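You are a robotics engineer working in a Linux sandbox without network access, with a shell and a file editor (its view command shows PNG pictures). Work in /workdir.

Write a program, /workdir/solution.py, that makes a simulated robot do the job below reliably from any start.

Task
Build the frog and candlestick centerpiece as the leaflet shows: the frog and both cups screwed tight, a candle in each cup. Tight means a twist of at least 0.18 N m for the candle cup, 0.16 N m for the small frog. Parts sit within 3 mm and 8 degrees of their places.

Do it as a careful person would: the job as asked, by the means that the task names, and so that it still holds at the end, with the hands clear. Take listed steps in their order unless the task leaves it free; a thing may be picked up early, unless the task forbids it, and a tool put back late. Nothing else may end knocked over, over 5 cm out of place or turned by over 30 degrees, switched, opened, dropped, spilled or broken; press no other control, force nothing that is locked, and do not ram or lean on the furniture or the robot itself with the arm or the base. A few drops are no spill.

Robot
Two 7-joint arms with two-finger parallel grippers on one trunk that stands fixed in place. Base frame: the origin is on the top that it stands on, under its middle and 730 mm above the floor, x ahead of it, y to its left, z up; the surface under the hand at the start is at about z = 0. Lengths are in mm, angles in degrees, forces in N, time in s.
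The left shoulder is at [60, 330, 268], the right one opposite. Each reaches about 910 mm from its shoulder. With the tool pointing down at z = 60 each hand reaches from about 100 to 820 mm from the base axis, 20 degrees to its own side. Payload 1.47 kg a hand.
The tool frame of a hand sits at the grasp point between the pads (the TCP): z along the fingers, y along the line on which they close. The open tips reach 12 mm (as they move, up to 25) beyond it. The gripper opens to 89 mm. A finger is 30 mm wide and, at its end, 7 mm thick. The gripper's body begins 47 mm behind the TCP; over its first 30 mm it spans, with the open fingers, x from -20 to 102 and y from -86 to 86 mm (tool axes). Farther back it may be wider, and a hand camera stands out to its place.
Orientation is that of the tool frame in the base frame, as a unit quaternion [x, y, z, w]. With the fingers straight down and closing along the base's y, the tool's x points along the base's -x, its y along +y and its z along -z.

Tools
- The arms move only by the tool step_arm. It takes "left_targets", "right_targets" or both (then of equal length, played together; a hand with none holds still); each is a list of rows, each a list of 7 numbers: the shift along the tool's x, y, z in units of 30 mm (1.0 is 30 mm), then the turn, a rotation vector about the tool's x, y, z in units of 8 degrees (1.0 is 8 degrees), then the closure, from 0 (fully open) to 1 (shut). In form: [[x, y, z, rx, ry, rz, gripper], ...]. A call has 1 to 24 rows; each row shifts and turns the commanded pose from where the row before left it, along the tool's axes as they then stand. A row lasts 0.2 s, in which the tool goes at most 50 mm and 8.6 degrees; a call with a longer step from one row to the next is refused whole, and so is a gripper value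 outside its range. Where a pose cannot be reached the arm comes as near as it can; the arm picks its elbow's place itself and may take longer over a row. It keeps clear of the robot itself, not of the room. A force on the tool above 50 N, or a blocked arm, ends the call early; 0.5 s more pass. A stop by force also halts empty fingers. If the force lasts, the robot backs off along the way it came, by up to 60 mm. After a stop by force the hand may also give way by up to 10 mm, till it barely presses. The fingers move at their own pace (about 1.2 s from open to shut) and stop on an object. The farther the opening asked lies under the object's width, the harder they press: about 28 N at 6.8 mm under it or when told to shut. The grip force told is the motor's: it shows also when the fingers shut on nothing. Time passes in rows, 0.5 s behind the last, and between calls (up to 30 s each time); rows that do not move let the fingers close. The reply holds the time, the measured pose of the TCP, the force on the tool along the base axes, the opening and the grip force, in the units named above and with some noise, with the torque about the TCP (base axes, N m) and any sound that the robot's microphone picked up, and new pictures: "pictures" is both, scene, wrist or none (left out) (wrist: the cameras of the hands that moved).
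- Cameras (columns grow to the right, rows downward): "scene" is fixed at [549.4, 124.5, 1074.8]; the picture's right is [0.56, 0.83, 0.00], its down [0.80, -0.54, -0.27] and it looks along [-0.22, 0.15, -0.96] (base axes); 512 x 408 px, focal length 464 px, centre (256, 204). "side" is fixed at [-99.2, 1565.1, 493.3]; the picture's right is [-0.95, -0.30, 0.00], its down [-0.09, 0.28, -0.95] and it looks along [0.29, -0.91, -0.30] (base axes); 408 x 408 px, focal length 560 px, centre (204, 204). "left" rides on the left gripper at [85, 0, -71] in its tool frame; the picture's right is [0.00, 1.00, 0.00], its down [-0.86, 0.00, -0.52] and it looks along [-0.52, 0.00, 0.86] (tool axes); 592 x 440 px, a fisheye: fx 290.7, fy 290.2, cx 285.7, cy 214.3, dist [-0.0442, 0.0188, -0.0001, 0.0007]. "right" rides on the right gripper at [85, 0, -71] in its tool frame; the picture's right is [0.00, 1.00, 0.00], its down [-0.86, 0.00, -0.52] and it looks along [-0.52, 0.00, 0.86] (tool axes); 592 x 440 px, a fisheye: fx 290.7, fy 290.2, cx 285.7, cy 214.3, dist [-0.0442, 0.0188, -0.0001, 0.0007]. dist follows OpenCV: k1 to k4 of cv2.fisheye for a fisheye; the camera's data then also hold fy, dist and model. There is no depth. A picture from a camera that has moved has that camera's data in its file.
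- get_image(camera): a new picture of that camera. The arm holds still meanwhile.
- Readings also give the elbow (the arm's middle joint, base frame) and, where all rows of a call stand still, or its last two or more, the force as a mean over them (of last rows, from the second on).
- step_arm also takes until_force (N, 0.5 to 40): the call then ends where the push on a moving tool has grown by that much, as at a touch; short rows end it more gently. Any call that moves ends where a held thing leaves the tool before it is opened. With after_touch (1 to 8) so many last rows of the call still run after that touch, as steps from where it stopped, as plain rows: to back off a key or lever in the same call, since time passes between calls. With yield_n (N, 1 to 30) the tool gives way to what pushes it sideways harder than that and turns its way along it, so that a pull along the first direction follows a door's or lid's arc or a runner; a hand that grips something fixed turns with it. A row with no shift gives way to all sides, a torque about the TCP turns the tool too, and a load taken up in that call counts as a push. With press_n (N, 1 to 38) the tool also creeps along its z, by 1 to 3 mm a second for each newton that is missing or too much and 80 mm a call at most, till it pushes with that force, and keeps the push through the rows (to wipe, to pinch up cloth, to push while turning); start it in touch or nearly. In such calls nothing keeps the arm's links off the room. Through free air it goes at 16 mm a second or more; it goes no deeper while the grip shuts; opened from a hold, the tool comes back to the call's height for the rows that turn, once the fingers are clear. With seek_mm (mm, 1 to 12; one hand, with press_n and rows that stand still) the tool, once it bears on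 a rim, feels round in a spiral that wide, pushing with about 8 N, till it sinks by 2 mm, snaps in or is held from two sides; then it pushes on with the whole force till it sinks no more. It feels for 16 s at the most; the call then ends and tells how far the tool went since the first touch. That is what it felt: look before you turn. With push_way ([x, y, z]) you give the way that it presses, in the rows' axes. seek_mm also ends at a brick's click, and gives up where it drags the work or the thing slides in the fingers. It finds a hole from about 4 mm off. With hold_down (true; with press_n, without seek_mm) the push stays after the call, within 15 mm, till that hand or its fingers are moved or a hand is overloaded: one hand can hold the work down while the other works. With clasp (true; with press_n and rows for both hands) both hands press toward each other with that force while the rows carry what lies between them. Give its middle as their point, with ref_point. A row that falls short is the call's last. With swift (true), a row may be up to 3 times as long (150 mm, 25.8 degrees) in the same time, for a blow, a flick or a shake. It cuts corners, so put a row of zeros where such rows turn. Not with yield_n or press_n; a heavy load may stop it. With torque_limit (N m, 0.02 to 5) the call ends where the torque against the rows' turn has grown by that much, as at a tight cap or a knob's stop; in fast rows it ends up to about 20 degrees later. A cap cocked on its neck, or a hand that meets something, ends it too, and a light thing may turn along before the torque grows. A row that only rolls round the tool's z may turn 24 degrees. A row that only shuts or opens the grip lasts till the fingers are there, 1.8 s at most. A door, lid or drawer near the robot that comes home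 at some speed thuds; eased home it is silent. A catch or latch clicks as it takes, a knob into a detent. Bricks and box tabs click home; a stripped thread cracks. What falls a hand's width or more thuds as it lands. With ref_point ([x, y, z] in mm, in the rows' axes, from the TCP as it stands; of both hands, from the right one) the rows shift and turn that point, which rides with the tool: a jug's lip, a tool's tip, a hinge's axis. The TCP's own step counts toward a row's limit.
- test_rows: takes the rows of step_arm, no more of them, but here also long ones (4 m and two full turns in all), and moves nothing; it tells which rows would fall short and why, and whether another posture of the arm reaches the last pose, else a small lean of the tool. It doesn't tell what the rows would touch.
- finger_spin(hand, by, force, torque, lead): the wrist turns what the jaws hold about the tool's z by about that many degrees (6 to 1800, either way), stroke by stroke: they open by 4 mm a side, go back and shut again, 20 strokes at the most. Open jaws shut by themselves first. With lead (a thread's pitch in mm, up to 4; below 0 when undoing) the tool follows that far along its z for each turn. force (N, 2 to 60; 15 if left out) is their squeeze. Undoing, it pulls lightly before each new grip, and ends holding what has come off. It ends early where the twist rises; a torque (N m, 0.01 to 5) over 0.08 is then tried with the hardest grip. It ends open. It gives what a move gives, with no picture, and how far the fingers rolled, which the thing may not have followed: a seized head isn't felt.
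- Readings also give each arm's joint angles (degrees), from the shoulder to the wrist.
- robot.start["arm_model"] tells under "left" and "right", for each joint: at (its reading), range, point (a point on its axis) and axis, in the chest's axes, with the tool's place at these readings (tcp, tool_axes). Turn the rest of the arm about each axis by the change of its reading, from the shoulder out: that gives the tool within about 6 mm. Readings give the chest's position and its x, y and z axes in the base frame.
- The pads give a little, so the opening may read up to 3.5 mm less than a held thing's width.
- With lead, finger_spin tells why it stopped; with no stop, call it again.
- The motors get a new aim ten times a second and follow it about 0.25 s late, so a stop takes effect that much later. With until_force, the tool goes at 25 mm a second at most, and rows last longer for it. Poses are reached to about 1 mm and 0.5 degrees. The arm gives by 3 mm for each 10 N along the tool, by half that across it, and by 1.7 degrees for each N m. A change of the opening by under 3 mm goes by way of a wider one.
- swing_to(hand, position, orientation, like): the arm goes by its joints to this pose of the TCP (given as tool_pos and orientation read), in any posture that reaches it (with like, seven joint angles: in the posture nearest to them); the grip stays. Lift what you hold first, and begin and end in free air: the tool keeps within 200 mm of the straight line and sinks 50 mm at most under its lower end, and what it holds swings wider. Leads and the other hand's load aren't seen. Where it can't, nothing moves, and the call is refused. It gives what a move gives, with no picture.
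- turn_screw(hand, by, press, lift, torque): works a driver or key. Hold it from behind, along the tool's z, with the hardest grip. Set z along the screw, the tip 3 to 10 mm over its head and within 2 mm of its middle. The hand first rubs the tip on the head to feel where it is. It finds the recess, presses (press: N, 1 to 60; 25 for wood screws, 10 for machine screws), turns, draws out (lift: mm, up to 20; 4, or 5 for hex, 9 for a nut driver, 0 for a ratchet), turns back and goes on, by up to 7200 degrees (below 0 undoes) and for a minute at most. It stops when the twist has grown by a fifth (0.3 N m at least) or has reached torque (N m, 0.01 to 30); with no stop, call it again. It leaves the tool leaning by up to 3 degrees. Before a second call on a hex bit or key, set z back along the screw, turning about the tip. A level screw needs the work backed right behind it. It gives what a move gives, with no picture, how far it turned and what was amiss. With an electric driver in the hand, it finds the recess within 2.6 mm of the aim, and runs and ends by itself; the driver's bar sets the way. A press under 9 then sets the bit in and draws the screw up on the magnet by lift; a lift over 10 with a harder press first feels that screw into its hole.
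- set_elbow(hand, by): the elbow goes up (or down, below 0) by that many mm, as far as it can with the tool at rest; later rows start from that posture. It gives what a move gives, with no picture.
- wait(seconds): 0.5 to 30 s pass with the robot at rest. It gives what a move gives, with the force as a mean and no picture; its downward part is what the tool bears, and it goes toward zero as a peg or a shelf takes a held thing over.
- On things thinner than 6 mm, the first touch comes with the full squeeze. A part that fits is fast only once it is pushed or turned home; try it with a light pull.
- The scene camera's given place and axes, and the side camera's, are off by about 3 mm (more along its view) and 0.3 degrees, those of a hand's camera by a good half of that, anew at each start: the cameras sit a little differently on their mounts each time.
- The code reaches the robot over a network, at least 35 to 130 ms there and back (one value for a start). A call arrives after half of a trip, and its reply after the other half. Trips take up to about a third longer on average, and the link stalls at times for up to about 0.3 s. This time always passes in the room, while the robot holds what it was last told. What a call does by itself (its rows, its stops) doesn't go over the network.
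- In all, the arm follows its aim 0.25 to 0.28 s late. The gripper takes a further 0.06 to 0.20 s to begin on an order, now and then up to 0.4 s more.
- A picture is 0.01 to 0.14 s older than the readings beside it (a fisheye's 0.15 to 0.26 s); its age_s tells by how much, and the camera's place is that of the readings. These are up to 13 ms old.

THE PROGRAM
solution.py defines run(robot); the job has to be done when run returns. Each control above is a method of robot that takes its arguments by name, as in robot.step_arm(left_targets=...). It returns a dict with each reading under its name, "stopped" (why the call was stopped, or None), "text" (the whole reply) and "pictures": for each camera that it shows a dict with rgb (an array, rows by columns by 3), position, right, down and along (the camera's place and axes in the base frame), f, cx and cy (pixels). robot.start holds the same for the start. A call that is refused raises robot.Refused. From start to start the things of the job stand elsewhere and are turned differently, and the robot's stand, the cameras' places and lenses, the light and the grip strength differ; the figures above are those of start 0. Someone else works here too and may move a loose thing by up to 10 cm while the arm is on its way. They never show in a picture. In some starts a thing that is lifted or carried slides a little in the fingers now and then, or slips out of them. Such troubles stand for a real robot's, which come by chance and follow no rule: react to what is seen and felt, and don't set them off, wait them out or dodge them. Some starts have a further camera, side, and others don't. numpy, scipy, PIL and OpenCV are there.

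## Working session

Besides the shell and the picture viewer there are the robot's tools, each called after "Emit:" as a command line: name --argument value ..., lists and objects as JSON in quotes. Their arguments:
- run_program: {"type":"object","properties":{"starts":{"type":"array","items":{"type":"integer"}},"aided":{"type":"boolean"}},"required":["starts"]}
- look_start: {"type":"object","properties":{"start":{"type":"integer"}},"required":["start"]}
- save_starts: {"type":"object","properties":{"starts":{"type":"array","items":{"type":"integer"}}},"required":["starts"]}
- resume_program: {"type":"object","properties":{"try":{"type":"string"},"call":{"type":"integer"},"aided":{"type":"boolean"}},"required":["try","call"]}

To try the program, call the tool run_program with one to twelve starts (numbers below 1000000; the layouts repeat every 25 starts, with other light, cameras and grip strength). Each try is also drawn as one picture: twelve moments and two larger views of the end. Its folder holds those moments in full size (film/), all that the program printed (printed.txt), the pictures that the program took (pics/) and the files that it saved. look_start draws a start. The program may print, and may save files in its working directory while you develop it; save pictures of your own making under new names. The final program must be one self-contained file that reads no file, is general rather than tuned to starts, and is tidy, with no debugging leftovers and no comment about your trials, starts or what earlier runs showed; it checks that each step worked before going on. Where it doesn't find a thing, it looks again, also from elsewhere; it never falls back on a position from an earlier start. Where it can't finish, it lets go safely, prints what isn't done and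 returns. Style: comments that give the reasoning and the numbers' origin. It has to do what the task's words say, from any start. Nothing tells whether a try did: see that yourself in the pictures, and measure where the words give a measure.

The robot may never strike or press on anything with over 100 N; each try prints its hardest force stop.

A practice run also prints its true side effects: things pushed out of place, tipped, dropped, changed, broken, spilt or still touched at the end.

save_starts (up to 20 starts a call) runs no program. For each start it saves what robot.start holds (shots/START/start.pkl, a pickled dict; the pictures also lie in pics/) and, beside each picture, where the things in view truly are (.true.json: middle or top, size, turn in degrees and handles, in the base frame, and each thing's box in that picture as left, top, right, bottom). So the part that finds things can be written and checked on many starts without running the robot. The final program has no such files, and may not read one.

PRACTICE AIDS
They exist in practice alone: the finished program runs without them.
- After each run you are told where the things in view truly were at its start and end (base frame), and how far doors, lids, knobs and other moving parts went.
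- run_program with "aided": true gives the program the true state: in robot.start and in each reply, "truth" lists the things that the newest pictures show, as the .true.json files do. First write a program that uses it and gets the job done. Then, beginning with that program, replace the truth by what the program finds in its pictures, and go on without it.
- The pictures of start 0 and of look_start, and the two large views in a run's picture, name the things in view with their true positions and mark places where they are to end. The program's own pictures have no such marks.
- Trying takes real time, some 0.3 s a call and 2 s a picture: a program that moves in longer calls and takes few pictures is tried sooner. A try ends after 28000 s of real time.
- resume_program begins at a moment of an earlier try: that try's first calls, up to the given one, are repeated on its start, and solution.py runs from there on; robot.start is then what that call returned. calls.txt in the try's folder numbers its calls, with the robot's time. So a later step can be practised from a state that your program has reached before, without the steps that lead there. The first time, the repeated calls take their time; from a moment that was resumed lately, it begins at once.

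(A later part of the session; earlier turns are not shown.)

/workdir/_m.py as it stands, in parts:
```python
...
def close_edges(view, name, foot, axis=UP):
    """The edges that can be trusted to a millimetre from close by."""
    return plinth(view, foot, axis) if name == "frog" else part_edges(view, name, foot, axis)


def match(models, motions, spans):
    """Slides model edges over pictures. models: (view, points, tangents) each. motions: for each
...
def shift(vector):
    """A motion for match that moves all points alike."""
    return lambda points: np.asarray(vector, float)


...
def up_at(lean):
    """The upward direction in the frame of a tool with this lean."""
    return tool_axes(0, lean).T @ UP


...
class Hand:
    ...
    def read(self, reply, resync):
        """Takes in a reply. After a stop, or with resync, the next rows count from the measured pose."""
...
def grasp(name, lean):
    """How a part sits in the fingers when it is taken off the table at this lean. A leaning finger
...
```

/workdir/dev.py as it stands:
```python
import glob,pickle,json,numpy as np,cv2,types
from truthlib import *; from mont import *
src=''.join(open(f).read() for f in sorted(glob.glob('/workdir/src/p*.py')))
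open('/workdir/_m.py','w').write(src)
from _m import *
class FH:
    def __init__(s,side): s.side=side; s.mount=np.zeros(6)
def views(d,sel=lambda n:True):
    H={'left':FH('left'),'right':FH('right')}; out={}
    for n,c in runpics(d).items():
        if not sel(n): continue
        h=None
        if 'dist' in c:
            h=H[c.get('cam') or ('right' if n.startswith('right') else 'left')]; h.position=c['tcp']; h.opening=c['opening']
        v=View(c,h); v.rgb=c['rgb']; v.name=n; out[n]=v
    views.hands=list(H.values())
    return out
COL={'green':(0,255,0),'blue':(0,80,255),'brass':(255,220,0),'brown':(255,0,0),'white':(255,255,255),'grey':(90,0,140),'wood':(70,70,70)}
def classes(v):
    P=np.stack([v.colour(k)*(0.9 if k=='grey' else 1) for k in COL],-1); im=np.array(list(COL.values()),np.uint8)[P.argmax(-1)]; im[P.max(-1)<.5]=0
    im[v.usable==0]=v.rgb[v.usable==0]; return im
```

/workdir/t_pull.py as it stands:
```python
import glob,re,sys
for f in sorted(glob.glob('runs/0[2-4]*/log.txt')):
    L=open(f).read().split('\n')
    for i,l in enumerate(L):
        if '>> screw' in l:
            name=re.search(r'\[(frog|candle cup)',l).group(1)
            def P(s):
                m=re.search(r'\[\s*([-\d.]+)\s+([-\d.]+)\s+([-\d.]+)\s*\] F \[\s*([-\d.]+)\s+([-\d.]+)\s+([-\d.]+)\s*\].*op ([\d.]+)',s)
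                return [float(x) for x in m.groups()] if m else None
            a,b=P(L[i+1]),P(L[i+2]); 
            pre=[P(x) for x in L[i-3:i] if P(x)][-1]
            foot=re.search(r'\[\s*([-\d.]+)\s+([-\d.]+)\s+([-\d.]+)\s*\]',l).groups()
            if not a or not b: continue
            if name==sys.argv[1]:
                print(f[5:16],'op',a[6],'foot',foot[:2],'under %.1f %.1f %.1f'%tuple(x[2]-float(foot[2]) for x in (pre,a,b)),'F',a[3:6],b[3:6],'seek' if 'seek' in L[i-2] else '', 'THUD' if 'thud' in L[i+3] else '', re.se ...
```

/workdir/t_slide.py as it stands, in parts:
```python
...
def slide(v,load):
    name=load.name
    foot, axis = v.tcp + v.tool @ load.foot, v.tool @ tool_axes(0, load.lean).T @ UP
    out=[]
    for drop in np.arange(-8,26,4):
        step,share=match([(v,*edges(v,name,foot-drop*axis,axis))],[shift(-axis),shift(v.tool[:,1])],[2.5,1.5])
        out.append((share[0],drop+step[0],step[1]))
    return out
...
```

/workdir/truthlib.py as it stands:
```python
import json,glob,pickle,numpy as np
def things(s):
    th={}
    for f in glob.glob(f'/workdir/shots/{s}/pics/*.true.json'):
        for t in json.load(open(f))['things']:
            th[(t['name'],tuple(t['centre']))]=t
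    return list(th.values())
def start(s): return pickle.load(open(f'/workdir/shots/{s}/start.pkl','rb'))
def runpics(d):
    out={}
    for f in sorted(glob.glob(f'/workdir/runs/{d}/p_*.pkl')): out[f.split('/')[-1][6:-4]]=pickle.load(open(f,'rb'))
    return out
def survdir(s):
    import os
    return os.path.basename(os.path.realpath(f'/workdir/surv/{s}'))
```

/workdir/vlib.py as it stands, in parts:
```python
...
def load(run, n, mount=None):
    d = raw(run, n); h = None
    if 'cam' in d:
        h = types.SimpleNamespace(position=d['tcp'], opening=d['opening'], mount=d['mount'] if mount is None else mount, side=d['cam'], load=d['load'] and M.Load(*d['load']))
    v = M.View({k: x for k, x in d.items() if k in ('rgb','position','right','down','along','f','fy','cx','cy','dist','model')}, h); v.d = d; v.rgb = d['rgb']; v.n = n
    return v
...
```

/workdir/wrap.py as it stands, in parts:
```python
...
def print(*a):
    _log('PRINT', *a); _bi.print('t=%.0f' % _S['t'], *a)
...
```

```bash
cd /workdir && python3 t_pull.py frog | grep ^045; python3 t_pull.py "candle cup" | grep ^045
```

```text
045_start62 op 40.1 foot ('-0.3', '0.2') under 124.8 123.9 123.8 F [2.5, 1.6, 1.4] [1.7, -0.4, 0.8]   row 8
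045_start70 op 40.2 foot ('0.4', '0.5') under 124.7 124.0 124.2 F [3.1, 3.0, 1.2] [-1.1, -2.8, 0.7]   row 10
045_start71 op 40.2 foot ('0.3', '0.2') under 125.2 123.9 123.9 F [2.1, -0.8, 3.0] [1.5, 0.9, -0.1] seek  row 6
045_start72 op 40.4 foot ('0.3', '0.9') under 124.5 123.8 123.9 F [1.3, 1.2, 3.3] [0.2, -1.6, -0.5]   row 10
045_start73 op 40.7 foot ('0.1', '0.8') under 132.2 131.7 131.7 F [2.4, -1.6, 2.5] [1.3, 0.2, 0.5] seek  row 7
045_start75 op 40.3 foot ('0.', '0.2') under 124.6 123.9 123.8 F [-0.4, 1.4, 4.9] [0.3, -0.3, -0.6]   row 8
045_start76 op 40.5 foot ('0.1', '0.5') under 124.8 124.3 124.1 F [2.7, 2.3, 3.2] [0.6, 0.9, -0.3] seek  row 9
045_start77 op 40.3 foot ('0.1', '0.8') under 124.7 124.2 124.1 F [2.2, 4.5, 1.9] [-1.3, -1.8, 1.4] seek  row 10
045_start78 op 40.2 foot ('-0.8', '0.2') under 124.8 124.2 124.3 F [3.8, 0.3, 1.9] [-0.8, 0.5, 1.2] seek  row 7
045_start79 op 40.6 foot ('-0.5', '-0.7') under 124.4 123.8 123.8 F [0.6, 1.9, 4.3] [-0.9, -0.6, 0.5] seek  row 8
045_start80 op 40.3 foot ('-0.', '0.4') under 125.0 124.2 124.3 F [0.3, -1.9, 4.5] [-1.2, 2.5, 0.6] seek  row 10
045_start62 op 31.2 foot ('0.1', '-0.') under 174.6 173.1 173.0 F [-1.0, -2.7, 6.6] [-1.9, -1.6, 1.3] seek  row 9
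045_start62 op 31.3 foot ('0.1', '0.') under 136.7 135.8 135.9 F [0.4, 0.3, 2.9] [-2.1, -0.1, 0.8]   row 5
045_start70 op 31.2 foot ('0.4', '-0.') under 175.1 174.0 173.9 F [0.2, 1.0, 4.9] [-2.3, 0.8, 0.5]   row 10
045_start70 op 31.1 foot ('-0.1', '0.') under 135.9 135.3 135.3 F [0.5, -1.2, 3.8] [-1.6, 0.0, 0.1]   row 10
045_start71 op 31.2 foot ('0.7', '-0.') under 174.4 174.0 174.0 F [2.4, -2.1, 3.6] [-2.0, 0.3, 0.3] seek  row 10
045_start71 op 31.4 foot ('-0.3', '0.') under 135.7 134.9 135.0 F [-0.8, 0.1, 3.2] [0.9, -1.0, -0.2]   row 7
045_start72 op 31.1 foot ('-0.3', '-0.') under 174.7 173.9 174.2 F [0.4, -0.8, 3.2] [-0.9, -3.0, -1.0]   row 10
045_start72 op 31.2 foot ('-0.4', '0.') under 135.7 134.7 135.0 F [1.5, 3.1, 4.9] [-0.8, 0.5, 0.1] seek  row 9
045_start73 op 31.1 foot ('-0.8', '0.') under 174.9 174.2 174.1 F [-0.1, -0.6, 3.5] [-1.6, 0.1, -0.6]   row 8
045_start73 op 31.2 foot ('0.2', '-0.') under 136.0 135.3 135.1 F [-0.9, 2.4, 4.1] [-0.7, 0.1, 0.0]   row 8
045_start75 op 31.1 foot ('-0.4', '0.') under 175.1 174.3 174.4 F [1.0, -1.4, 4.0] [-2.0, -0.5, 1.6]   row 10
045_start75 op 31.2 foot ('-0.4', '0.') under 135.7 135.1 135.1 F [1.2, -1.0, 3.7] [-3.4, -0.5, 0.5]   row 9
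045_start76 op 31.1 foot ('-0.1', '0.') under 174.3 173.5 173.5 F [-1.2, -2.0, 4.2] [-0.7, 0.0, -0.4]   row 8
045_start76 op 31.4 foot ('-0.1', '-0.') under 135.0 131.9 131.7 F [0.5, -2.8, 2.3] [-0.7, 0.6, -0.2]   row 9
045_start77 op 31.4 foot ('-0.5', '-0.') under 174.6 173.7 173.7 F [-1.5, -0.3, 2.8] [0.0, -1.3, 0.2] seek  row 8
045_start77 op 31.1 foot ('-0.2', '0.') under 135.8 135.0 135.0 F [-3.2, -0.5, 3.2] [-1.4, 0.7, 0.6] seek  row 11
045_start78 op 31.1 foot ('-0.6', '-0.') under 174.6 173.9 174.0 F [0.2, -1.2, 3.0] [-2.7, -0.9, -1.3]   row 9
045_start78 op 30.9 foot ('0.1', '0.') under 135.9 135.1 135.1 F [-2.1, 1.1, 6.4] [-2.3, -0.1, 0.0]   row 7
045_start79 op 31.1 foot ('-0.', '-0.') under 174.9 174.2 174.3 F [0.2, 0.0, 2.6] [-1.6, -0.7, 0.1]   row 7
045_start79 op 31.0 foot ('-0.3', '0.') under 135.7 135.0 134.9 F [1.2, -0.6, 4.9] [-2.4, 1.0, 2.2] seek  row 9
045_start80 op 31.1 foot ('-0.3', '-0.') under 174.3 173.6 173.4 F [-0.3, -0.3, 3.6] [0.2, -0.8, -0.7] seek  row 8
045_start80 op 31.3 foot ('-0.1', '0.') under 136.0 135.2 135.2 F [2.3, -0.6, 3.6] [-0.1, 0.5, 0.1]   row 10
```

```bash
cd /workdir && awk '/do_step frog/,/do_step round foot/' runs/045_start73/log.txt | cut -c1-260 | head -70; echo; awk '/do_step frog/,/do_step round foot/' runs/045_start72/log.txt | cut -c1-220 | tail -32
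```

```text
 181  251.9 >> do_step frog middle (real 421)
 181  251.9 >> pick frog middle 
 182  256.2     r step n=18 [  59.1 -710.   340.8] F [-0.1  0.2  0.5] T-0.01 op 70.1 0.1 q [-49  24] 
 183  256.2   = choose [54] -> Way(13.7 left goal [ 456.5 -104.4   25.3] yaw -68 lean 0)
 184  262.6     l step n=24 [456.4 265.7 288.9] F [-1.5  0.2 -0.7] T0.00 op 68.0 0.1 q [ 9 13] 
 185  265.3     l step n=10 [ 458.  -103.6  266.8] F [-0.1 -0.2  0.1] T-0.02 op 68.0 0.0 q [ 29 -12] 
 186  267.9     l step n=6 [ 456.8 -102.7  117.2] F [ 0.  -0.1 -0.2] T-0.01 op 68.0 0.0 q [ 26 -10] 
 187  269.0     l set_ by=400 [ 456.7 -102.5  117. ] F [ 0.3 -1.   0.2] T-0.02 op 68.0 0.1 q [ 15 -14] ['left hand out of reach, approached as far as the arm can: row 1']
 188  269.0   = locate pic45 Part(frog [ 456.5 -104.4] 0.69) -> True
 189  273.3     l step n=2 until_force=3 [ 453.8 -101.    30. ] F [ 0.2 -1.3  0.6] T0.02 op 68.0 0.0 q [ 12 -13] 
 190  274.1     l step n=1 until_force=6 [ 454.  -102.5   26.8] F [-0.4  0.3  0.2] T-0.02 op 68.0 0.0 q [ 12 -13] 
 191  274.9     l step n=1 until_force=6 [ 453.4 -101.5   26. ] F [-0.1  0.5 -0.2] T0.03 op 68.0 0.1 q [ 12 -13] 
 192  274.9   = still_there pic46 Part(frog [ 453.8 -101.9] 0.69) -> True
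 193  277.0     l step n=1 [ 453.6 -101.8   25.7] F [-0.7  0.6 -0.1] T-0.01 op 40.7 27.4 q [ 12 -13] 
 194  277.0   mounts [ 0.59  0.37 -0.77  0.05 -0.12 -0.01] [-0.52  0.06  0.58  0.05 -0.12  0.  ]
 195  278.0     l step n=1 [ 453.3 -101.2   28.9] F [-0.2  0.7  0.1] T-0.02 op 40.7 26.9 q [ 12 -14] 
 196  279.6     l step n=5 [ 453.9 -101.1  120.3] F [ 0.3  0.1 -0.4] T0.03 op 40.7 27.4 q [ 14 -15] 
 197  281.1     l step n=4 [ 456.9 -102.2  268.4] F [ 0.   0.4 -1.5] T0.01 op 40.7 27.2 q [ 16 -17] 
 197  281.1 >> fit left[frog [ 0.1  0.8 25.7] 0.0] (Way(13.3 left goal [ 320.8 -140.9  146.7] yaw 39 lean 0), Way(13.2 left goal [ 320.8 -141.   146.7] yaw 49 lean 0), Way(13.0 left goal [ 320.7 -141.1  146.7] yaw 59 lean 0)) middle 
 198  281.1   = choose (Way(13.3 left goal [ 320.8 -140.9  146.7] yaw 39 lean 0), Way(13.2 left goal [ 320.8 -141.   146.7] yaw 49 lean 0), Way(13.0 left goal [ 320.7 -141.1  146.7] yaw 59 lean 0)) -> Way(13.3 left goal [ 320.8 -140.9  146.7] yaw 39 lean 0)
 199  284.9     l step n=15 [ 321.6 -139.6  269.9] F [ 0.2  0.3 -0.9] T-0.01 op 40.7 26.9 q [ 10 101] 
 200  286.3     l step n=4 [ 321.  -139.9  214.7] F [ 0.9 -0.5 -0.4] T-0.02 op 40.7 27.5 q [ 10 102] 
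 201  286.3   = track pic48 True Base([ 321.4 -141.4] 268.25) 0.56 ['three-rod base [322.0, -141.0, 90.0] yaw 88.0 tilt 0']
 202  289.1     l step n=2 until_force=3 [ 320.8 -139.9  164.1] F [ 0.4 -0.4 -0.6] T0.00 op 40.7 27.1 q [  9 102] 
 203  289.9     l step n=1 until_force=3 [ 320.7 -140.   159.1] F [ 0.6 -0.2  0.3] T0.01 op 40.7 26.9 q [  9 102] 
 204  290.7     l step n=1 until_force=3 [ 320.7 -141.2  157.9] F [ 0.  -0.2 -0.3] T-0.01 op 40.7 27.8 q [ 10 102] 
 205  290.7   SLID pic49 [ 0.1  0.8 25.7] [ 0.1  0.8 18. ]
 205  290.7   = track pic49 True Base([ 321.3 -141.9] 268.21) 0.52 ['three-rod base [322.0, -141.0, 90.0] yaw 88.0 tilt 0']
 206  291.7     l step n=1 until_force=3 [ 320.7 -141.9  152.1] F [-0.6 -2.9 -0.7] T0.00 op 40.7 27.4 q [ 10 102] 
 207  292.6     l step n=1 until_force=3 [ 320.4 -142.   151.5] F [-0.1 -4.3 -0.2] T-0.01 op 40.7 27.5 q [ 10 102] 
 208  293.6     l step n=1 until_force=3 [ 320.5 -141.7  150.5] F [ 0.6 -0.2  1. ] T-0.01 op 40.7 27.0 q [  9 103] ["stopped in row 1 (left hand): the force on the tool changed by as much as was asked; the commanded pose now lies on the row's line, as far alon
 209  294.9     l step n=6 until_force=3 [ 320.5 -141.7  150.5] F [-0.4  0.3  0.4] T0.04 op 40.7 26.6 q [  9 103] ["stopped in row 3 (left hand): the force on the tool changed by as much as was asked; the commanded pose now lies on the row's line, as far along
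 210  296.1     l step n=9 until_force=4 yield_n=1.5 [ 320.5 -141.7  150.5] F [-0.1 -0.5  1.5] T-0.01 op 40.7 27.0 q [  9 103] ["stopped in row 4 (left hand): the force on the tool changed by as much as was asked; the commanded pose now lies on the row's line,
 211  313.4     l step n=3 press_n=5 seek_mm=5 push_way=3 [ 320.7 -136.1  150.2] F [ 2.1 -3.9  4.5] T-0.05 op 40.7 27.0 q [ 10 103] ['the left tool went since the first touch: [0.2, 5.7, -0.2]']
 211  313.4   = enter left[frog [ 0.1  0.8 18. ] 0.0] 128 -> False
 211  313.4 >> screw left[frog [ 0.1  0.8 18. ] 0.0] 
 212  318.6     l step n=23 press_n=4 torque_limit=0.15 yield_n=2 [ 323.4 -134.7  149.7] F [ 2.4 -1.6  2.5] T0.01 op 40.7 27.3 q [  40 -109] 
 213  320.6     l step n=23 until_force=9 [ 322.5 -133.7  149.7] F [1.3 0.2 0.5] T-0.02 op 40.7 27.5 q [  41 -109] ["stopped in row 7 (left hand): the force on the tool changed by as much as was asked; the commanded pose now lies on the row's line, as far alon
 214  385.5     l fing by=1800 force=15 torque=0.24 lead=0.9 [ 319.9 -134.4  148.6] F [ 0.9 -0.6  0.7] T-0.04 op 60.6 0.1 q [  56 -172] ['fingers rolled: 970.0', 'strokes: 6']
 214  385.5   = spin_down left 0.24 -> False
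 215  438.0     l fing by=1800 force=15 torque=0.24 lead=0.9 [ 320.5 -133.6  148.2] F [ 0.8 -0.5  0.2] T0.00 op 59.9 0.1 q [17 67] ['fingers rolled: 259.0', 'strokes: 4', 'stopped: the twist at the wrist rose to the torque asked for']
 215  438.0   = spin_down left 0.24 -> True
 216  439.4     l step n=1 [ 320.5 -133.6  148.3] F [-0.8  1.8  0.3] T0.05 op 40.3 28.2 q [17 67] 
 217  440.4     l step n=20 torque_limit=0.11199999999999999 [ 320.5 -133.7  148.2] F [ 0.3 -1.1  0.7] T-0.05 op 40.3 27.8 q [17 67] ['stopped in row 3 (left hand): the torque grew by the amount asked; the commanded pose is now the measured one']
 218  442.0     l step n=1 [ 320.5 -133.7  148.2] F [-0.3  0.1  0.7] T-0.01 op 59.7 0.1 q [17 67] 
 218  442.0   = resists left 0.11 -> True
 219  443.9     l step n=1 [ 320.5 -133.7  148.3] F [0.2 0.5 2.7] T0.03 op 40.7 27.4 q [17 67] 
 220  445.0     l step n=20 torque_limit=0.22399999999999998 [ 320.6 -133.7  148.2] F [-0.4  3.2  2.5] T-0.06 op 40.7 27.9 q [17 66] ['stopped in row 3 (left hand): the torque grew by the amount asked; the commanded pose is now the measured one']
 221  446.2     l step n=1 [ 320.6 -133.7  148.1] F [ 0.2 -0.4  0.1] T0.02 op 60.2 0.1 q [17 67] 
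 221  446.2   = resists left 0.22 -> True
 222  448.0     l step n=6 [ 320.2 -133.8  213.8] F [0.  0.5 0.6] T0.00 op 60.2 0.1 q [18 65] 
 224  449.2     l step n=2 [ 321.  -140.2  268.7] F [-0.6  0.8 -0.5] T0.01 op 60.2 0.0 q [18 65] 
 224  449.2   = track pic50 True Base([ 319.8 -133.2] 267.13) 0.55 ['three-rod base [320.0, -133.0, 90.0] yaw 87.0 tilt 0']
 224  449.2 >> do_step round foot tall (real 704)

 189  258.8   = choose (Way(13.3 right goal [ 419.5 -155.7  146.7] yaw 126 lean 0), Way(13.2 right goal [ 419.6 -155.8  146.7] yaw 136 lean 0), Way(13.0 right goal [ 419.8 -155.8  146.7] yaw 146 lean 0)) -> Way(13.3 righ
 190  261.9     r step n=12 [ 419.  -155.6  270.8] F [-0.1 -0.1 -0.1] T-0.01 op 40.5 28.1 q [ -1 -99] 
 191  263.3     r step n=4 [ 418.6 -155.7  214. ] F [ 0.2  0.6 -0.4] T-0.01 op 40.5 27.5 q [ -1 -99] 
 192  263.3   = track pic47 True Base([ 419.8 -154.4] 95.79) 0.75 ['three-rod base [420.0, -155.0, 90.0] yaw -84.0 tilt 0']
 193  266.1     r step n=2 until_force=3 [ 420.8 -154.6  164.3] F [-0.4 -0.2 -0.6] T0.00 op 40.5 27.5 q [ -1 -99] 
 194  266.9     r step n=1 until_force=3 [ 419.8 -155.3  159.8] F [1.2 0.2 0.1] T-0.01 op 40.5 27.9 q [  -1 -100] 
 195  267.7     r step n=1 until_force=3 [ 418.8 -155.2  158.2] F [ 0.2 -0.4 -1. ] T-0.03 op 40.5 27.8 q [  -1 -100] 
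 196  268.6     r step n=1 until_force=3 [ 418.6 -155.   156.8] F [-0.2 -0.7 -0.6] T0.00 op 40.5 28.0 q [  -1 -100] 
 197  269.3     r step n=1 until_force=3 [ 419.  -155.3  158. ] F [ 0.2 -0.4 -1.6] T0.01 op 40.5 27.6 q [  -1 -100] 
 198  269.3   = track pic48 True Base([ 420.1 -154. ] 95.73) 0.72 ['three-rod base [420.0, -155.0, 90.0] yaw -84.0 tilt 0']
 199  271.0     r step n=6 until_force=3 [ 420.3 -155.7  152.6] F [ 1.4  0.1 -0.9] T-0.01 op 40.5 28.1 q [  -1 -100] ["stopped in row 5 (right hand): the force on the tool changed by as much as was asked; the commanded p
 200  272.4     r step n=5 until_force=4 yield_n=1.5 [ 420.2 -155.8  150.2] F [ 0.6 -1.6 -0.3] T0.00 op 40.2 27.5 q [  -1 -100] ["stopped in row 5 (right hand): the force on the tool changed by as much as was asked; the 
 200  272.4   = enter right[frog [ 0.3  0.9 25.7] 0.0] 128 -> True
 200  272.4 >> screw right[frog [ 0.3  0.9 25.7] 0.0] 
 201  277.7     r step n=23 press_n=4 torque_limit=0.15 yield_n=2 [ 420.2 -153.3  149.5] F [1.3 1.2 3.3] T0.04 op 40.4 27.5 q [ 14 117] 
 202  280.2     r step n=23 until_force=9 [ 418.5 -154.   149.6] F [ 0.2 -1.6 -0.5] T0.01 op 40.4 27.9 q [ 13 117] ["stopped in row 10 (right hand): the force on the tool changed by as much as was asked; the commanded po
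 203  345.3     r fing by=1800 force=15 torque=0.24 lead=0.9 [ 417.7 -155.9  147.1] F [0.4 0.2 0.8] T-0.03 op 59.5 0.1 q [ 21 156] ['fingers rolled: 940.0', 'strokes: 6']
 203  345.3   = spin_down right 0.24 -> False
 204  399.2     r fing by=1800 force=15 torque=0.24 lead=0.9 [ 417.7 -154.7  148.3] F [ 1.2 -0.4 -0.1] T0.01 op 60.0 0.0 q [  7 -74] ['fingers rolled: 284.0', 'strokes: 4', 'stopped: the twist at the wrist rose to the to
 204  399.2   = spin_down right 0.24 -> True
 205  401.3     r step n=1 [ 417.7 -154.7  148.4] F [0.4 0.  0.4] T-0.06 op 40.5 27.5 q [  7 -74] 
 206  402.3     r step n=20 torque_limit=0.172 [ 417.6 -154.9  148.4] F [-0.5 -0.2  0.7] T-0.24 op 40.5 28.0 q [  7 -73] ['stopped in row 3 (right hand): the torque grew by the amount asked; the commanded pose is now the
 207  403.5     r step n=1 [ 417.7 -154.9  148.4] F [ 0.2  0.3 -0.6] T0.01 op 60.1 0.0 q [  7 -74] 
 207  403.5   = resists right 0.11 -> True
 208  405.4     r step n=1 [ 417.6 -154.9  148.5] F [-0.3  0.   0.2] T0.01 op 40.6 27.5 q [  7 -73] 
 209  406.5     r step n=20 torque_limit=0.22399999999999998 [ 417.6 -155.1  148.5] F [-0.7 -0.1 -0.6] T-0.17 op 40.6 27.3 q [  7 -73] ['stopped in row 3 (right hand): the torque grew by the amount asked; the commanded p
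 210  407.6     r step n=1 [ 417.7 -155.   148.5] F [ 0.1  0.2 -1. ] T0.01 op 59.9 0.2 q [  7 -73] 
 210  407.6   = resists right 0.22 -> True
 211  409.4     r step n=6 [ 418.5 -154.8  213.5] F [-0.1  0.6 -0.6] T0.00 op 59.9 0.0 q [  7 -74] 
 213  410.5     r step n=2 [ 420.1 -155.4  269.8] F [-0.4  0.  -0.1] T0.00 op 59.9 0.0 q [  7 -73] 
 213  410.5   = track pic49 True Base([ 418.  -155.1] 95.93) 0.56 ['three-rod base [418.0, -156.0, 90.0] yaw -84.0 tilt 0']
 213  410.5 >> do_step round foot tall (real 673)
```

```bash
cd /workdir && grep "SLID" runs/03[5-9]*/log.txt runs/04*/log.txt | cut -c1-150
```

```text
runs/037_start14/log.txt: 193  307.7   SLID pic48 [ 0.  -0.  31.2] [ 0.  -0.  38.1]
runs/040_start43/log.txt: 321  588.8   SLID pic65 [-0.4  0.  27.9] [-0.4  0.  24.3]
runs/040_start43/log.txt: 480  803.6   SLID pic89 [ 0.5  0.  28.2] [ 0.5  0.  23.8]
runs/040_start50/log.txt: 337  639.2   SLID pic70 [-0.5 -0.  28.1] [-0.5  0.  24.1]
runs/040_start53/log.txt: 100  163.6   SLID pic32 [12.  -0.  38.9] [12.9 -0.  42.5]
runs/040_start54/log.txt: 289  529.8   SLID pic62 [ 0.1 -0.  28.8] [ 0.1  0.  24.5]
runs/040_start55/log.txt: 565  979.0   SLID pic106 [ 0.2  0.  30.3] [ 0.2  0.  38.2]
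runs/040_start56/log.txt: 239  354.5   SLID pic53 [ 0.4  1.  25.8] [ 0.4  1.  16.5]
runs/040_start57/log.txt: 312  577.9   SLID pic67 [ 0.1  0.  28.5] [ 0.1  0.  24.9]
runs/040_start57/log.txt: 552  895.6   SLID pic107 [-0.3 -0.  31.1] [-0.3  0.  26.5]
runs/041_start61/log.txt: 291  546.4   SLID pic62 [ 0.3 -0.  28.2] [ 0.3  0.  25. ]
runs/041_start61/log.txt: 353  625.7   SLID pic72 [ 0.4 -0.  26.3] [ 0.4  0.  23.2]
runs/041_start63/log.txt: 199  292.6   SLID pic48 [-0.4  1.1 25.1] [-0.4  1.1 17.4]
runs/041_start68/log.txt: 102  171.1   SLID pic32 [-0.4 -0.  37.7] [-0.4 -0.  42.6]
runs/041_start68/log.txt: 192  301.7   SLID pic47 [-0.3  2.  25.9] [-0.3  2.  26.6]
runs/043_start60/log.txt: 105  193.5   SLID pic32 [ 0.2 -0.  30.4] [ 0.2 -0.  44.3]
runs/045_start62/log.txt: 289  517.2   SLID pic62 [-0.2 -0.  28. ] [-0.2  0.  25.8]
runs/045_start62/log.txt: 295  523.2   SLID pic63 [-0.2  0.  25.8] [-0.2  0.  20.6]
runs/045_start62/log.txt: 576  985.6   SLID pic107 [ 0.1  0.  31.2] [ 0.1  0.  25.7]
runs/045_start72/log.txt:  75  106.8   SLID pic27 [ 0.2 -0.  23.1] [ 0.2  0.  18.3]
runs/045_start73/log.txt: 205  290.7   SLID pic49 [ 0.1  0.8 25.7] [ 0.1  0.8 18. ]
runs/045_start73/log.txt: 451  764.4   SLID pic88 [ 0.2 -0.  28.3] [ 0.2  0.  23.5]
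runs/045_start76/log.txt: 319  548.8   SLID pic65 [-0.1 -0.  29.2] [-0.1  0.  24.5]
runs/045_start77/log.txt: 497  806.9   SLID pic95 [-0.3  0.  28.7] [-0.3  0.  25.9]
```

```bash
cd /workdir && for s in "045_start72 pic27" "045_start62 pic62" "045_start73 pic88" "045_start76 pic65"; do set -- $s; echo "== $s"; grep -B3 -A16 "SLID $2" runs/$1/log.txt | grep -v "track\|choose" | cut -c1-175; done
```

```text
== 045_start72 pic27
  72  105.2     r step n=1 until_force=3 [ 419.5 -155.5  155.4] F [ 0.8  0.5 -0.4] T0.02 op 54.7 26.9 q [13 -2] 
  73  106.0     r step n=1 until_force=3 [ 419.9 -154.9  154.2] F [0.3 0.2 0.1] T-0.01 op 54.7 26.6 q [13 -1] 
  74  106.8     r step n=1 until_force=3 [ 419.7 -156.   155.3] F [ 0.1  0.7 -0.4] T-0.01 op 54.7 26.9 q [13 -2] 
  75  106.8   SLID pic27 [ 0.2 -0.  23.1] [ 0.2  0.  18.3]
  75  106.8   TRUE in hand finial foot [0.1 0.2 2.5] tilt 5
  76  107.8     r step n=1 until_force=3 [ 419.8 -155.   151.8] F [-0.3 -0.1 -0.3] T0.01 op 54.7 27.4 q [13 -2] 
  77  108.5     r step n=1 until_force=3 [ 419.8 -155.   150.5] F [ 0.1  0.  -0.6] T0.02 op 54.7 26.2 q [13 -2] 
  78  109.8     r step n=6 until_force=3 [ 420.2 -154.7  148.5] F [0.8 0.8 0.1] T0.00 op 54.7 26.4 q [13 -2] ["stopped in row 3 (right hand): the force on the tool changed by 
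  79  110.9     r step n=7 until_force=4 yield_n=1.5 [ 420.  -154.8  148.3] F [-0.2  0.7  0.2] T-0.03 op 54.7 26.9 q [13 -2] ["stopped in row 3 (right hand): the force on the 
  80  119.2     r step n=3 press_n=5 seek_mm=5 push_way=3 [ 419.5 -155.    82.9] F [ 0.  -0.9  0.6] T0.01 op 54.7 27.3 q [13  0] ['the right tool went since the first touch: [
  80  119.2   = enter right[finial foot [ 0.2  0.  18.3] 0.0] 128 -> True
  80  119.2 >> slide_home right[finial foot [ 0.2  0.  18.3] 0.0] middle 
  81  120.3     r step n=1 [ 419.5 -155.    82.9] F [-0.1 -0.6 -0.2] T0.06 op 70.6 0.0 q [13  0] 
  82  122.7     r step n=9 [ 419.1 -156.5  211.7] F [-0.4  0.1  0.3] T-0.01 op 70.6 0.0 q [12 -3] 
  84  123.8     r step n=2 [ 420.5 -155.1  270.7] F [ 0.2 -0.4 -0.1] T-0.01 op 70.6 0.1 q [12 -4] 
  84  123.8   = shows (pic28) finial foot middle -> True
  84  123.8 >> do_step tapered stem middle (real 240)
  84  123.8 >> pick tapered stem middle 
== 045_start62 pic62
 287  515.2     r step n=5 [299.1 -75.6 270. ] F [ 0.1  0.3 -0.5] T0.04 op 33.9 27.2 q [-9  4] 
 288  517.2     r step n=3 [299.  -75.5 267.6] F [-0.6 -0.1 -0.7] T-0.04 op 33.9 27.8 q [-9  4] 
 289  517.2   SLID pic62 [-0.2 -0.  28. ] [-0.2  0.  25.8]
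 289  517.2   TRUE in hand vase spindle [ 1.3  0.4 -1.2] tilt 0
 290  520.1     r step n=2 until_force=3 [299.6 -74.7 214.1] F [ 0.4  0.  -0.3] T-0.05 op 33.9 27.8 q [-9  3] 
 291  520.9     r step n=1 until_force=3 [298.6 -74.7 210.3] F [ 0.1 -0.4 -0.9] T0.00 op 33.9 27.6 q [-8  3] 
 292  521.7     r step n=1 until_force=3 [299.4 -74.9 208.8] F [-0.2 -0.3 -0.4] T-0.04 op 33.9 28.2 q [-9  3] 
 293  522.5     r step n=1 until_force=3 [299.4 -75.2 209.3] F [-0.6  0.3  0.1] T0.02 op 33.9 27.7 q [-9  3] 
 294  523.2     r step n=1 until_force=3 [299.  -73.9 209.9] F [0.  0.4 0.4] T0.01 op 33.9 27.3 q [-8  3] 
 295  523.2   SLID pic63 [-0.2  0.  25.8] [-0.2  0.  20.6]
 295  523.2   TRUE in hand vase spindle [0.8 0.8 4.3] tilt 0
 296  524.2     r step n=1 until_force=3 [299.4 -74.3 205.7] F [ 0.4  0.3 -0.8] T-0.01 op 33.9 28.1 q [-8  3] 
 297  525.0     r step n=1 until_force=3 [299.1 -74.3 204.5] F [-0.7 -0.1 -0.1] T0.01 op 33.9 27.5 q [-8  3] 
 298  526.8     r step n=6 until_force=3 [298.9 -75.1 192.1] F [ 0.1 -0.5 -0.2] T0.00 op 33.9 27.9 q [-8  3] 
 298  526.8   = enter right[vase spindle [-0.2  0.  20.6] 0.0] 179.50 -> True
 298  526.8 >> slide_home right[vase spindle [-0.2  0.  20.6] 0.0] tall 
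 299  530.2     r step n=14 until_force=6 yield_n=1.5 [298.8 -75.2 136.5] F [ 0.1  0.5 -0.8] T-0.01 op 33.9 28.3 q [-9  3] 
== 045_start73 pic88
 449  762.4     r step n=6 [326.5 -29.4 271.5] F [-0.1  0.5 -0.1] T-0.01 op 33.8 28.2 q [10 -3] 
 450  764.4     r step n=3 [327.  -28.  230.2] F [-0.1  0.6  0.6] T0.04 op 33.8 28.1 q [11 -2] 
 451  764.4   SLID pic88 [ 0.2 -0.  28.3] [ 0.2  0.  23.5]
 451  764.4   TRUE in hand vase spindle [-0.2  0.   4.7] tilt 0
 452  767.4     r step n=2 until_force=3 [324.8 -28.5 174. ] F [-0.4  0.  -1.3] T0.02 op 33.8 28.0 q [12 -2] 
 453  768.2     r step n=1 until_force=3 [326.4 -29.  170. ] F [-0.5 -0.1 -1.5] T-0.02 op 33.8 28.2 q [12 -2] 
 454  769.1     r step n=1 until_force=3 [324.9 -29.2 167.9] F [ 0.3  0.2 -0.7] T0.00 op 33.8 28.1 q [12 -2] 
 455  769.1   TRUE in hand vase spindle [ 0.  -0.   4.4] tilt 0
 456  771.1     r step n=6 until_force=3 [324.9 -29.6 156.1] F [-0.5  0.3 -0.1] T0.03 op 33.8 27.6 q [12 -2] 
 456  771.1   = enter right[vase spindle [ 0.2  0.  23.5] 0.0] 140 -> True
 456  771.1 >> slide_home right[vase spindle [ 0.2  0.  23.5] 0.0] short 
 457  774.7     r step n=15 until_force=6 yield_n=1.5 [324.7 -29.   97.9] F [ 0.7  0.2 -1. ] T0.02 op 33.8 27.7 q [12 -1] 
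 458  775.9     r step n=1 [324.6 -29.1  97.6] F [ 0.2  0.4 -0.5] T-0.04 op 48.7 0.1 q [12 -1] 
 459  778.4     r step n=9 [324.9 -28.8 227.9] F [ 0.2 -0.1  0.1] T0.03 op 48.7 0.0 q [12 -3] 
 461  779.4     r step n=1 [324.3 -29.6 269.9] F [-0.2  0.1  0.6] T-0.05 op 48.7 0.0 q [12 -3] 
 461  779.4   = shows (pic90) vase spindle short -> True
== 045_start76 pic65
 317  547.6     r step n=10 [ 319.2 -236.2  269.5] F [ 0.   0.6 -0.8] T0.01 op 34.1 28.0 q [ 6 -4] 
 318  548.8     r step n=3 [ 320.  -236.5  268.3] F [ 0.  -0.2 -0.4] T-0.04 op 34.1 27.9 q [ 6 -4] 
 319  548.8   SLID pic65 [-0.1 -0.  29.2] [-0.1  0.  24.5]
 319  548.8   TRUE in hand vase spindle [-0.1  0.5  4.8] tilt 1
 320  551.8     r step n=2 until_force=3 [ 318.5 -235.6  211.7] F [0.1 0.2 0. ] T0.01 op 34.1 28.3 q [ 6 -4] 
 321  552.6     r step n=1 until_force=3 [ 317.9 -235.8  209.1] F [ 0.4 -0.9  0.1] T0.04 op 34.1 28.3 q [ 6 -4] 
 322  553.5     r step n=1 until_force=3 [ 318.5 -237.   208.9] F [ 0.3  0.5 -1. ] T0.03 op 34.1 27.9 q [ 6 -4] 
 323  554.2     r step n=1 until_force=3 [ 317.9 -235.9  207.3] F [-0.9  0.4  0.6] T0.00 op 34.1 28.2 q [ 6 -4] 
 324  555.0     r step n=1 until_force=3 [ 318.9 -236.4  208.5] F [-0.6 -0.2 -0.5] T-0.02 op 34.1 27.7 q [ 6 -4] 
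 325  555.0   TRUE in hand vase spindle [ 0.3 -0.3  5. ] tilt 1
 326  557.0     r step n=6 until_force=3 [ 319.1 -236.1  196.6] F [ 0.  -0.1  0.2] T-0.01 op 34.1 28.0 q [ 6 -4] 
 326  557.0   = enter right[vase spindle [-0.1  0.  24.5] 0.0] 179.50 -> True
 326  557.0 >> slide_home right[vase spindle [-0.1  0.  24.5] 0.0] tall 
 327  560.8     r step n=16 until_force=6 yield_n=1.5 [ 318.8 -236.2  136.1] F [-0.5 -0.1 -0.5] T0.01 op 34.1 27.7 q [ 7 -4] 
 328  562.0     r step n=1 [ 318.7 -236.3  136.1] F [ 0.8  0.8 -0.8] T-0.05 op 48.7 0.1 q [ 7 -4] 
 329  564.3     r step n=9 [ 319.1 -236.5  267.8] F [-0.9  0.7 -0.8] T0.03 op 48.7 0.1 q [ 6 -4] 
 331  565.2     r step n=1 [ 319.6 -237.2  269.1] F [ 0.5 -0.4  0. ] T0.02 op 48.7 0.1 q [ 6 -4] 
```

```bash
cd /workdir && cat t_slide.py; sed -n 1,200p wrap.py | grep -n -i -B3 -A22 "SLID"; cat vlib.py | head -40
```

```text
from vlib import *

import sys,os
def edges(v,name,foot,axis):
    return close_edges(v,name,foot,axis)
def slide(v,load):
    name=load.name
    foot, axis = v.tcp + v.tool @ load.foot, v.tool @ tool_axes(0, load.lean).T @ UP
    out=[]
    for drop in np.arange(-8,26,4):
        step,share=match([(v,*edges(v,name,foot-drop*axis,axis))],[shift(-axis),shift(v.tool[:,1])],[2.5,1.5])
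        out.append((share[0],drop+step[0],step[1]))
    return out
if __name__=='__main__':
  rows={}
  for run in sorted(os.path.basename(r) for r in glob.glob('runs/021_*')):
    L=open('runs/%s/log.txt'%run).read().split('\n')
    for i,l in enumerate(L):
        m=re.search(r'= measure_load.*pic(\d+) ->',l)
        if not m: continue
        v=load(run,int(m[1])); ld=v.hand.load
        o=slide(v,ld); b=max(o); other=max([x for x in o if abs(x[1]-b[1])>3.5])
        true=re.search(r'TRUE in hand .*?(\[.*?\])',L[i-1]) 
        rows.setdefault(ld.name,[]).append((b[1],b[0],other[0],run[9:]+':'+m[1],b[2],o[0][0],true and true[1]))
  for name,r in rows.items():
    a=np.array([x[:3] for x in r]); print('%-14s n=%d drop med %.1f sd %.1f share min %.2f med %.2f  runner-up max %.2f'%(name,len(r),np.median(a[:,0]),1.5*np.median(np.abs(a[:,0]-np.median(a[:,0]))),a[:,1].min(),np.median(a[:,1]),a[:,2].max()))
    for x in r:
        if abs(x[0])>2.5 or x[1]<0.4: print('      ',x[3],'drop %.1f share %.2f other %.2f y %.1f at0 %.2f'%(x[0],x[1],x[2],x[4],x[5]),x[6])
68-_ml0 = Job.look_at_load
69-def _ml1(s, hand):
70-    old = hand.load; v = _ml0(s, hand)
71:    if hand.load is not old: _log('  SLID', _fmt(v), old.foot, hand.load.foot)
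72-    for t in _S.get('truth') or []:
73-        if t['name'].endswith(hand.load.name) and np.linalg.norm(t['centre'] - hand.position) < 60:
74-            up = v.tool @ tool_axes(0, hand.load.lean).T @ UP
75-            _log('  TRUE in hand', t['name'], (np.array(t['centre']) - v.tcp - up * t['size'][2] / 2) @ v.tool - hand.load.foot, 'tilt', t.get('tilt'))
76-    return v
77-Job.look_at_load = _ml1
78-_solve = Calibration.solve
79-def _so(s): _solve(s); _log('  mounts', *[np.array2string(h.mount, precision=2) for h in s.hands])
80-Calibration.solve = _so
81-_run = run
82-def run(robot):
83-    try: _run(_Robot(robot))
84-    except Exception: _log(_tb.format_exc()); raise
85-    finally: _log('real %.0f s' % (_tm.time() - _S['t0']))
86-_trace(Table, 'find_stray')
import pickle, cv2, numpy as np, glob, types, re
import dev
from dev import *
import _m as M
def raw(run, n):
    d = pickle.load(open('/workdir/runs/%s/v_%03d.pkl' % (run, n), 'rb')); d['rgb'] = cv2.imdecode(d.pop('png'), 1); return d
def load(run, n, mount=None):
    d = raw(run, n); h = None
    if 'cam' in d:
        h = types.SimpleNamespace(position=d['tcp'], opening=d['opening'], mount=d['mount'] if mount is None else mount, side=d['cam'], load=d['load'] and M.Load(*d['load']))
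    v = M.View({k: x for k, x in d.items() if k in ('rgb','position','right','down','along','f','fy','cx','cy','dist','model')}, h); v.d = d; v.rgb = d['rgb']; v.n = n
    return v
def count(run): return len(glob.glob('/workdir/runs/%s/v_*.pkl' % run))
def dots(im, px, col=(255,0,0), s=1):
    for p in px*s + (s-1)/2: cv2.circle(im, (int(round(p[0]*16)), int(round(p[1]*16))), 16, col, -1, cv2.LINE_AA, 4)
def sheet(ims, path, cols=3):
    h=max(i.shape[0] for i in ims); w=max(i.shape[1] for i in ims); rows=(len(ims)+cols-1)//cols
    out=np.zeros((rows*h, cols*w,3),np.uint8)
    for k,i in enumerate(ims): out[k//cols*h:k//cols*h+i.shape[0], k%cols*w:k%cols*w+i.shape[1]]=i
    cv2.imwrite(path, out[...,::-1])
def lab(im, t):
    im=im.copy(); cv2.putText(im,t,(4,16),0,0.5,(255,255,0),1,cv2.LINE_AA); return im
if __name__=='__main__':
    import sys
    run=sys.argv[1]; ns=[int(a) for a in sys.argv[2:]]
    sheet([lab(raw(run,n)['rgb'],'%s %d t=%.0f'%(run,n,raw(run,n)['t'])) for n in ns],'/workdir/view/s.png',2 if len(ns)<5 else 3)
```

```bash
cd /workdir && cat dev.py | head -20; nproc; cat > t_slide2.py <<'EOF'
from vlib import *
import os, sys
from multiprocessing import Pool
def job(run):
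    L=open('runs/%s/log.txt'%run).read().split('\n'); out=[]
    for i,l in enumerate(L):
        m=re.search(r'= track pic(\d+) ',l)
        if not m: continue
        t=re.search(r'TRUE in hand .*?\[(.*?)\] tilt (\w+)',L[i-1])
        try: v=load(run,int(m[1]))
        except Exception as e: continue
        ld=v.hand.load
        if ld is None: continue
        down=-M.up_at(ld.lean); axis=-v.tool@down
        nominal=M.grasp(ld.name,ld.lean).foot
        slid=(ld.foot-nominal)@down
        foot0=ld.foot-slid*down if abs(slid)>1.8 else ld.foot
        new=ld.foot
        s=re.search(r'SLID pic\d+ \[.*?\] \[(.*?)\]',L[i-2]) if t else None
        if s: new=np.array(s[1].split(),float)
        true=None if not t else (np.array(t[1].split(),float)+new-foot0)
        fits=[]
        for drop in range(-12,28,4):
            e=M.close_edges(v,ld.name,v.tcp+v.tool@(foot0+drop*down),axis)
            step,share=M.match([(v,*e)],[M.shift(-axis),M.shift(v.tool[:,1])],[2.2,1.5])
            fits.append((share[0],drop+step[0]))
        out.append((run,int(m[1]),ld.name,true,down,np.array(fits),t and t[2]))
    return out
if __name__=='__main__':
    runs=sorted(os.path.basename(r) for p in ('037','038','039','040','041','043','045') for r in glob.glob('runs/%s_*'%p) if os.path.exists(r+'/log.txt'))
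    with Pool(4) as p: rows=sum(p.map(job,runs),[])
    pickle.dump(rows,open('/tmp/slide.pkl','wb')); print(len(rows))
EOF
time python3 t_slide2.py
```

```text
import glob,pickle,json,numpy as np,cv2,types
from truthlib import *; from mont import *
src=''.join(open(f).read() for f in sorted(glob.glob('/workdir/src/p*.py')))
open('/workdir/_m.py','w').write(src)
from _m import *
class FH:
    def __init__(s,side): s.side=side; s.mount=np.zeros(6)
def views(d,sel=lambda n:True):
    H={'left':FH('left'),'right':FH('right')}; out={}
    for n,c in runpics(d).items():
        if not sel(n): continue
        h=None
        if 'dist' in c:
            h=H[c.get('cam') or ('right' if n.startswith('right') else 'left')]; h.position=c['tcp']; h.opening=c['opening']
        v=View(c,h); v.rgb=c['rgb']; v.name=n; out[n]=v
    views.hands=list(H.values())
    return out
COL={'green':(0,255,0),'blue':(0,80,255),'brass':(255,220,0),'brown':(255,0,0),'white':(255,255,255),'grey':(90,0,140),'wood':(70,70,70)}
def classes(v):
    P=np.stack([v.colour(k)*(0.9 if k=='grey' else 1) for k in COL],-1); im=np.array(list(COL.values()),np.uint8)[P.argmax(-1)]; im[P.max(-1)<.5]=0
2
1303
real	0m22.558s
user	0m43.106s
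sys	0m0.720s
```

```bash
cd /workdir && cat > /tmp/sl.py <<'EOF'
import pickle, numpy as np
rows=pickle.load(open('/tmp/slide.pkl','rb'))
for run,n,name,true,down,fits,tilt in rows:
    at0=fits[3]
    def pol(f):
        b=max(map(tuple,f)); return b[1] if b[0]>max(at0[0]+0.1,0.35) else 0
    old,new=pol(fits),pol(fits[3:])
    td=None if true is None else true@down
    if old or new or (td is not None and abs(td)>2.5):
        print(run,n,name,'true',None if true is None else np.round(true,1),'tilt',tilt,'old %.1f new %.1f'%(old,new),'at0 %.2f'%at0[0],np.round(fits[:,0],2))
EOF
python3 /tmp/sl.py
```

```text
037_start14 48 candle cup true None tilt None old 6.9 new 6.9 at0 0.21 [0.24 0.19 0.18 0.21 0.47 0.48 0.31 0.27 0.2  0.21]
037_start14 49 candle cup true None tilt None old 7.5 new 7.5 at0 0.16 [0.17 0.18 0.17 0.16 0.23 0.52 0.29 0.32 0.26 0.22]
040_start14 31 tapered stem true [-0.1 -0.3  3.4] tilt 0 old 0.0 new 0.0 at0 0.45 [0.17 0.19 0.31 0.45 0.5  0.27 0.21 0.21 0.18 0.15]
040_start14 32 tapered stem true [0.1 0.4 3.7] tilt 1 old 0.0 new 0.0 at0 0.52 [0.07 0.14 0.33 0.52 0.59 0.28 0.24 0.16 0.12 0.09]
040_start43 65 vase spindle true [-0.2 -0.4 -0.4] tilt 0 old -3.6 new 0.0 at0 0.41 [0.21 0.24 0.52 0.41 0.14 0.16 0.21 0.27 0.16 0.11]
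040_start43 89 vase spindle true [ 0.1 -0.2  0.1] tilt 0 old -4.4 new 0.0 at0 0.51 [0.19 0.34 0.7  0.51 0.13 0.16 0.25 0.23 0.18 0.12]
040_start43 91 vase spindle true [ 0.3  0.5 -0.3] tilt 1 old -4.1 new 0.0 at0 0.51 [0.28 0.39 0.65 0.51 0.15 0.23 0.25 0.24 0.19 0.14]
040_start50 70 vase spindle true [-0.2  0.3 -0.1] tilt 0 old -4.0 new 0.0 at0 0.50 [0.06 0.44 0.64 0.5  0.15 0.14 0.19 0.17 0.13 0.13]
040_start50 71 vase spindle true [ 0.2 -0.1  0.6] tilt 0 old -4.3 new 0.0 at0 0.50 [0.04 0.5  0.64 0.5  0.13 0.14 0.19 0.16 0.14 0.11]
040_start53 31 tapered stem true [ 0.7 -0.2  4.7] tilt 1 old 0.0 new 0.0 at0 0.41 [0.2  0.09 0.18 0.41 0.51 0.31 0.18 0.17 0.14 0.17]
040_start53 32 tapered stem true [0.2 0.4 4.3] tilt 1 old 3.7 new 3.7 at0 0.36 [0.08 0.1  0.17 0.36 0.48 0.33 0.2  0.19 0.15 0.18]
040_start54 62 vase spindle true [-0.4  0.1 -0.6] tilt 0 old -4.3 new 0.0 at0 0.46 [0.13 0.56 0.71 0.46 0.12 0.11 0.19 0.17 0.16 0.13]
040_start54 63 vase spindle true [ 0.  -0.2 -0.3] tilt 0 old -3.8 new 0.0 at0 0.44 [0.12 0.45 0.67 0.44 0.12 0.14 0.21 0.2  0.14 0.13]
040_start55 106 candle cup true None tilt None old 7.9 new 7.9 at0 0.16 [0.21 0.17 0.14 0.16 0.3  0.45 0.26 0.27 0.26 0.23]
040_start55 107 candle cup true None tilt None old 7.8 new 7.8 at0 0.15 [0.09 0.14 0.13 0.15 0.27 0.43 0.24 0.24 0.21 0.18]
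040_start56 53 frog true None tilt None old -9.3 new 0.0 at0 0.53 [0.68 0.72 0.57 0.53 0.33 0.36 0.37 0.33 0.4  0.37]
040_start57 67 vase spindle true [-0.1  0.1  0.1] tilt 0 old -3.6 new 0.0 at0 0.46 [0.12 0.33 0.6  0.46 0.14 0.14 0.18 0.16 0.16 0.12]
040_start57 107 candle cup true None tilt None old -4.6 new 0.0 at0 0.30 [0.17 0.37 0.44 0.3  0.31 0.31 0.25 0.27 0.26 0.21]
040_start57 108 candle cup true None tilt None old -3.9 new 0.0 at0 0.28 [0.18 0.29 0.49 0.28 0.27 0.25 0.22 0.24 0.26 0.24]
041_start61 62 vase spindle true [ 0.1  0.4 -0.3] tilt 1 old -3.2 new 0.0 at0 0.41 [0.14 0.28 0.59 0.41 0.16 0.12 0.17 0.18 0.15 0.15]
041_start61 63 vase spindle true [ 0.2  0.1 -0.5] tilt 1 old -4.0 new 0.0 at0 0.46 [0.12 0.38 0.62 0.46 0.13 0.13 0.18 0.17 0.13 0.12]
041_start61 72 spool spindle true [ 0.1 -0.1 -3.3] tilt 0 old -3.1 new 0.0 at0 0.23 [0.31 0.3  0.43 0.23 0.14 0.19 0.17 0.15 0.21 0.24]
041_start61 73 spool spindle true [ 0.1  0.4 -3.1] tilt 0 old -2.9 new 0.0 at0 0.25 [0.32 0.26 0.43 0.25 0.12 0.19 0.16 0.15 0.2  0.24]
041_start63 48 frog true None tilt None old -7.7 new 0.0 at0 0.53 [0.51 0.77 0.54 0.53 0.35 0.36 0.29 0.29 0.27 0.09]
041_start68 32 tapered stem true [0.9 0.3 4.2] tilt 0 old 4.9 new 4.9 at0 0.22 [0.06 0.12 0.28 0.22 0.65 0.63 0.3  0.21 0.24 0.19]
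041_start68 47 frog true None tilt None old 0.7 new 0.7 at0 0.65 [0.57 0.52 0.57 0.65 0.76 0.22 0.16 0.21 0.29 0.29]
043_start60 32 candle cup true None tilt None old 13.9 new 13.9 at0 0.25 [0.19 0.27 0.27 0.25 0.24 0.29 0.5  0.49 0.3  0.25]
043_start60 33 candle cup true None tilt None old 13.7 new 13.7 at0 0.14 [0.28 0.3  0.18 0.14 0.18 0.28 0.46 0.44 0.27 0.19]
045_start62 62 vase spindle true [ 1.3  0.4 -3.4] tilt 0 old -2.2 new 0.0 at0 0.32 [0.24 0.51 0.58 0.32 0.14 0.18 0.23 0.18 0.16 0.15]
045_start62 63 vase spindle true [ 0.8  0.8 -3.4] tilt 0 old -7.6 new 0.0 at0 0.19 [0.23 0.49 0.44 0.19 0.13 0.18 0.22 0.15 0.15 0.14]
045_start62 107 candle cup true None tilt None old -5.5 new 0.0 at0 0.26 [0.19 0.39 0.39 0.26 0.2  0.26 0.25 0.26 0.23 0.19]
045_start62 108 candle cup true None tilt None old -4.6 new 0.0 at0 0.29 [0.17 0.26 0.42 0.29 0.28 0.26 0.31 0.28 0.24 0.31]
045_start72 27 finial foot true [ 0.1  0.2 -2.3] tilt 5 old -4.8 new 0.0 at0 0.27 [0.21 0.44 0.45 0.27 0.21 0.2  0.23 0.19 0.12 0.13]
045_start72 68 spacer ring true [-0.6  0.9  2.9] tilt 0 old 0.0 new 0.0 at0 0.42 [0.29 0.3  0.25 0.42 0.43 0.1  0.15 0.15 0.18 0.18]
045_start73 49 frog true None tilt None old -7.7 new 0.0 at0 0.57 [0.59 0.63 0.67 0.57 0.47 0.19 0.22 0.3  0.43 0.43]
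045_start73 88 vase spindle true [-0.2  0.  -0.1] tilt 0 old -4.8 new 0.0 at0 0.46 [0.21 0.52 0.65 0.46 0.12 0.16 0.21 0.22 0.17 0.21]
045_start73 89 vase spindle true [ 0.   0.  -0.4] tilt 0 old -4.9 new 0.0 at0 0.43 [0.19 0.54 0.63 0.43 0.14 0.16 0.22 0.2  0.16 0.21]
045_start76 65 vase spindle true [-0.1  0.5  0.1] tilt 1 old -4.7 new 0.0 at0 0.40 [0.12 0.53 0.5  0.4  0.18 0.13 0.2  0.19 0.18 0.16]
045_start76 66 vase spindle true [ 0.3 -0.3  1.2] tilt 1 old -2.8 new 0.0 at0 0.43 [0.12 0.26 0.59 0.43 0.23 0.17 0.18 0.22 0.18 0.15]
045_start77 95 vase spindle true [ 0.5  0.3 -2. ] tilt 2 old -2.8 new 0.0 at0 0.30 [0.15 0.3  0.41 0.3  0.18 0.14 0.15 0.13 0.13 0.09]
```

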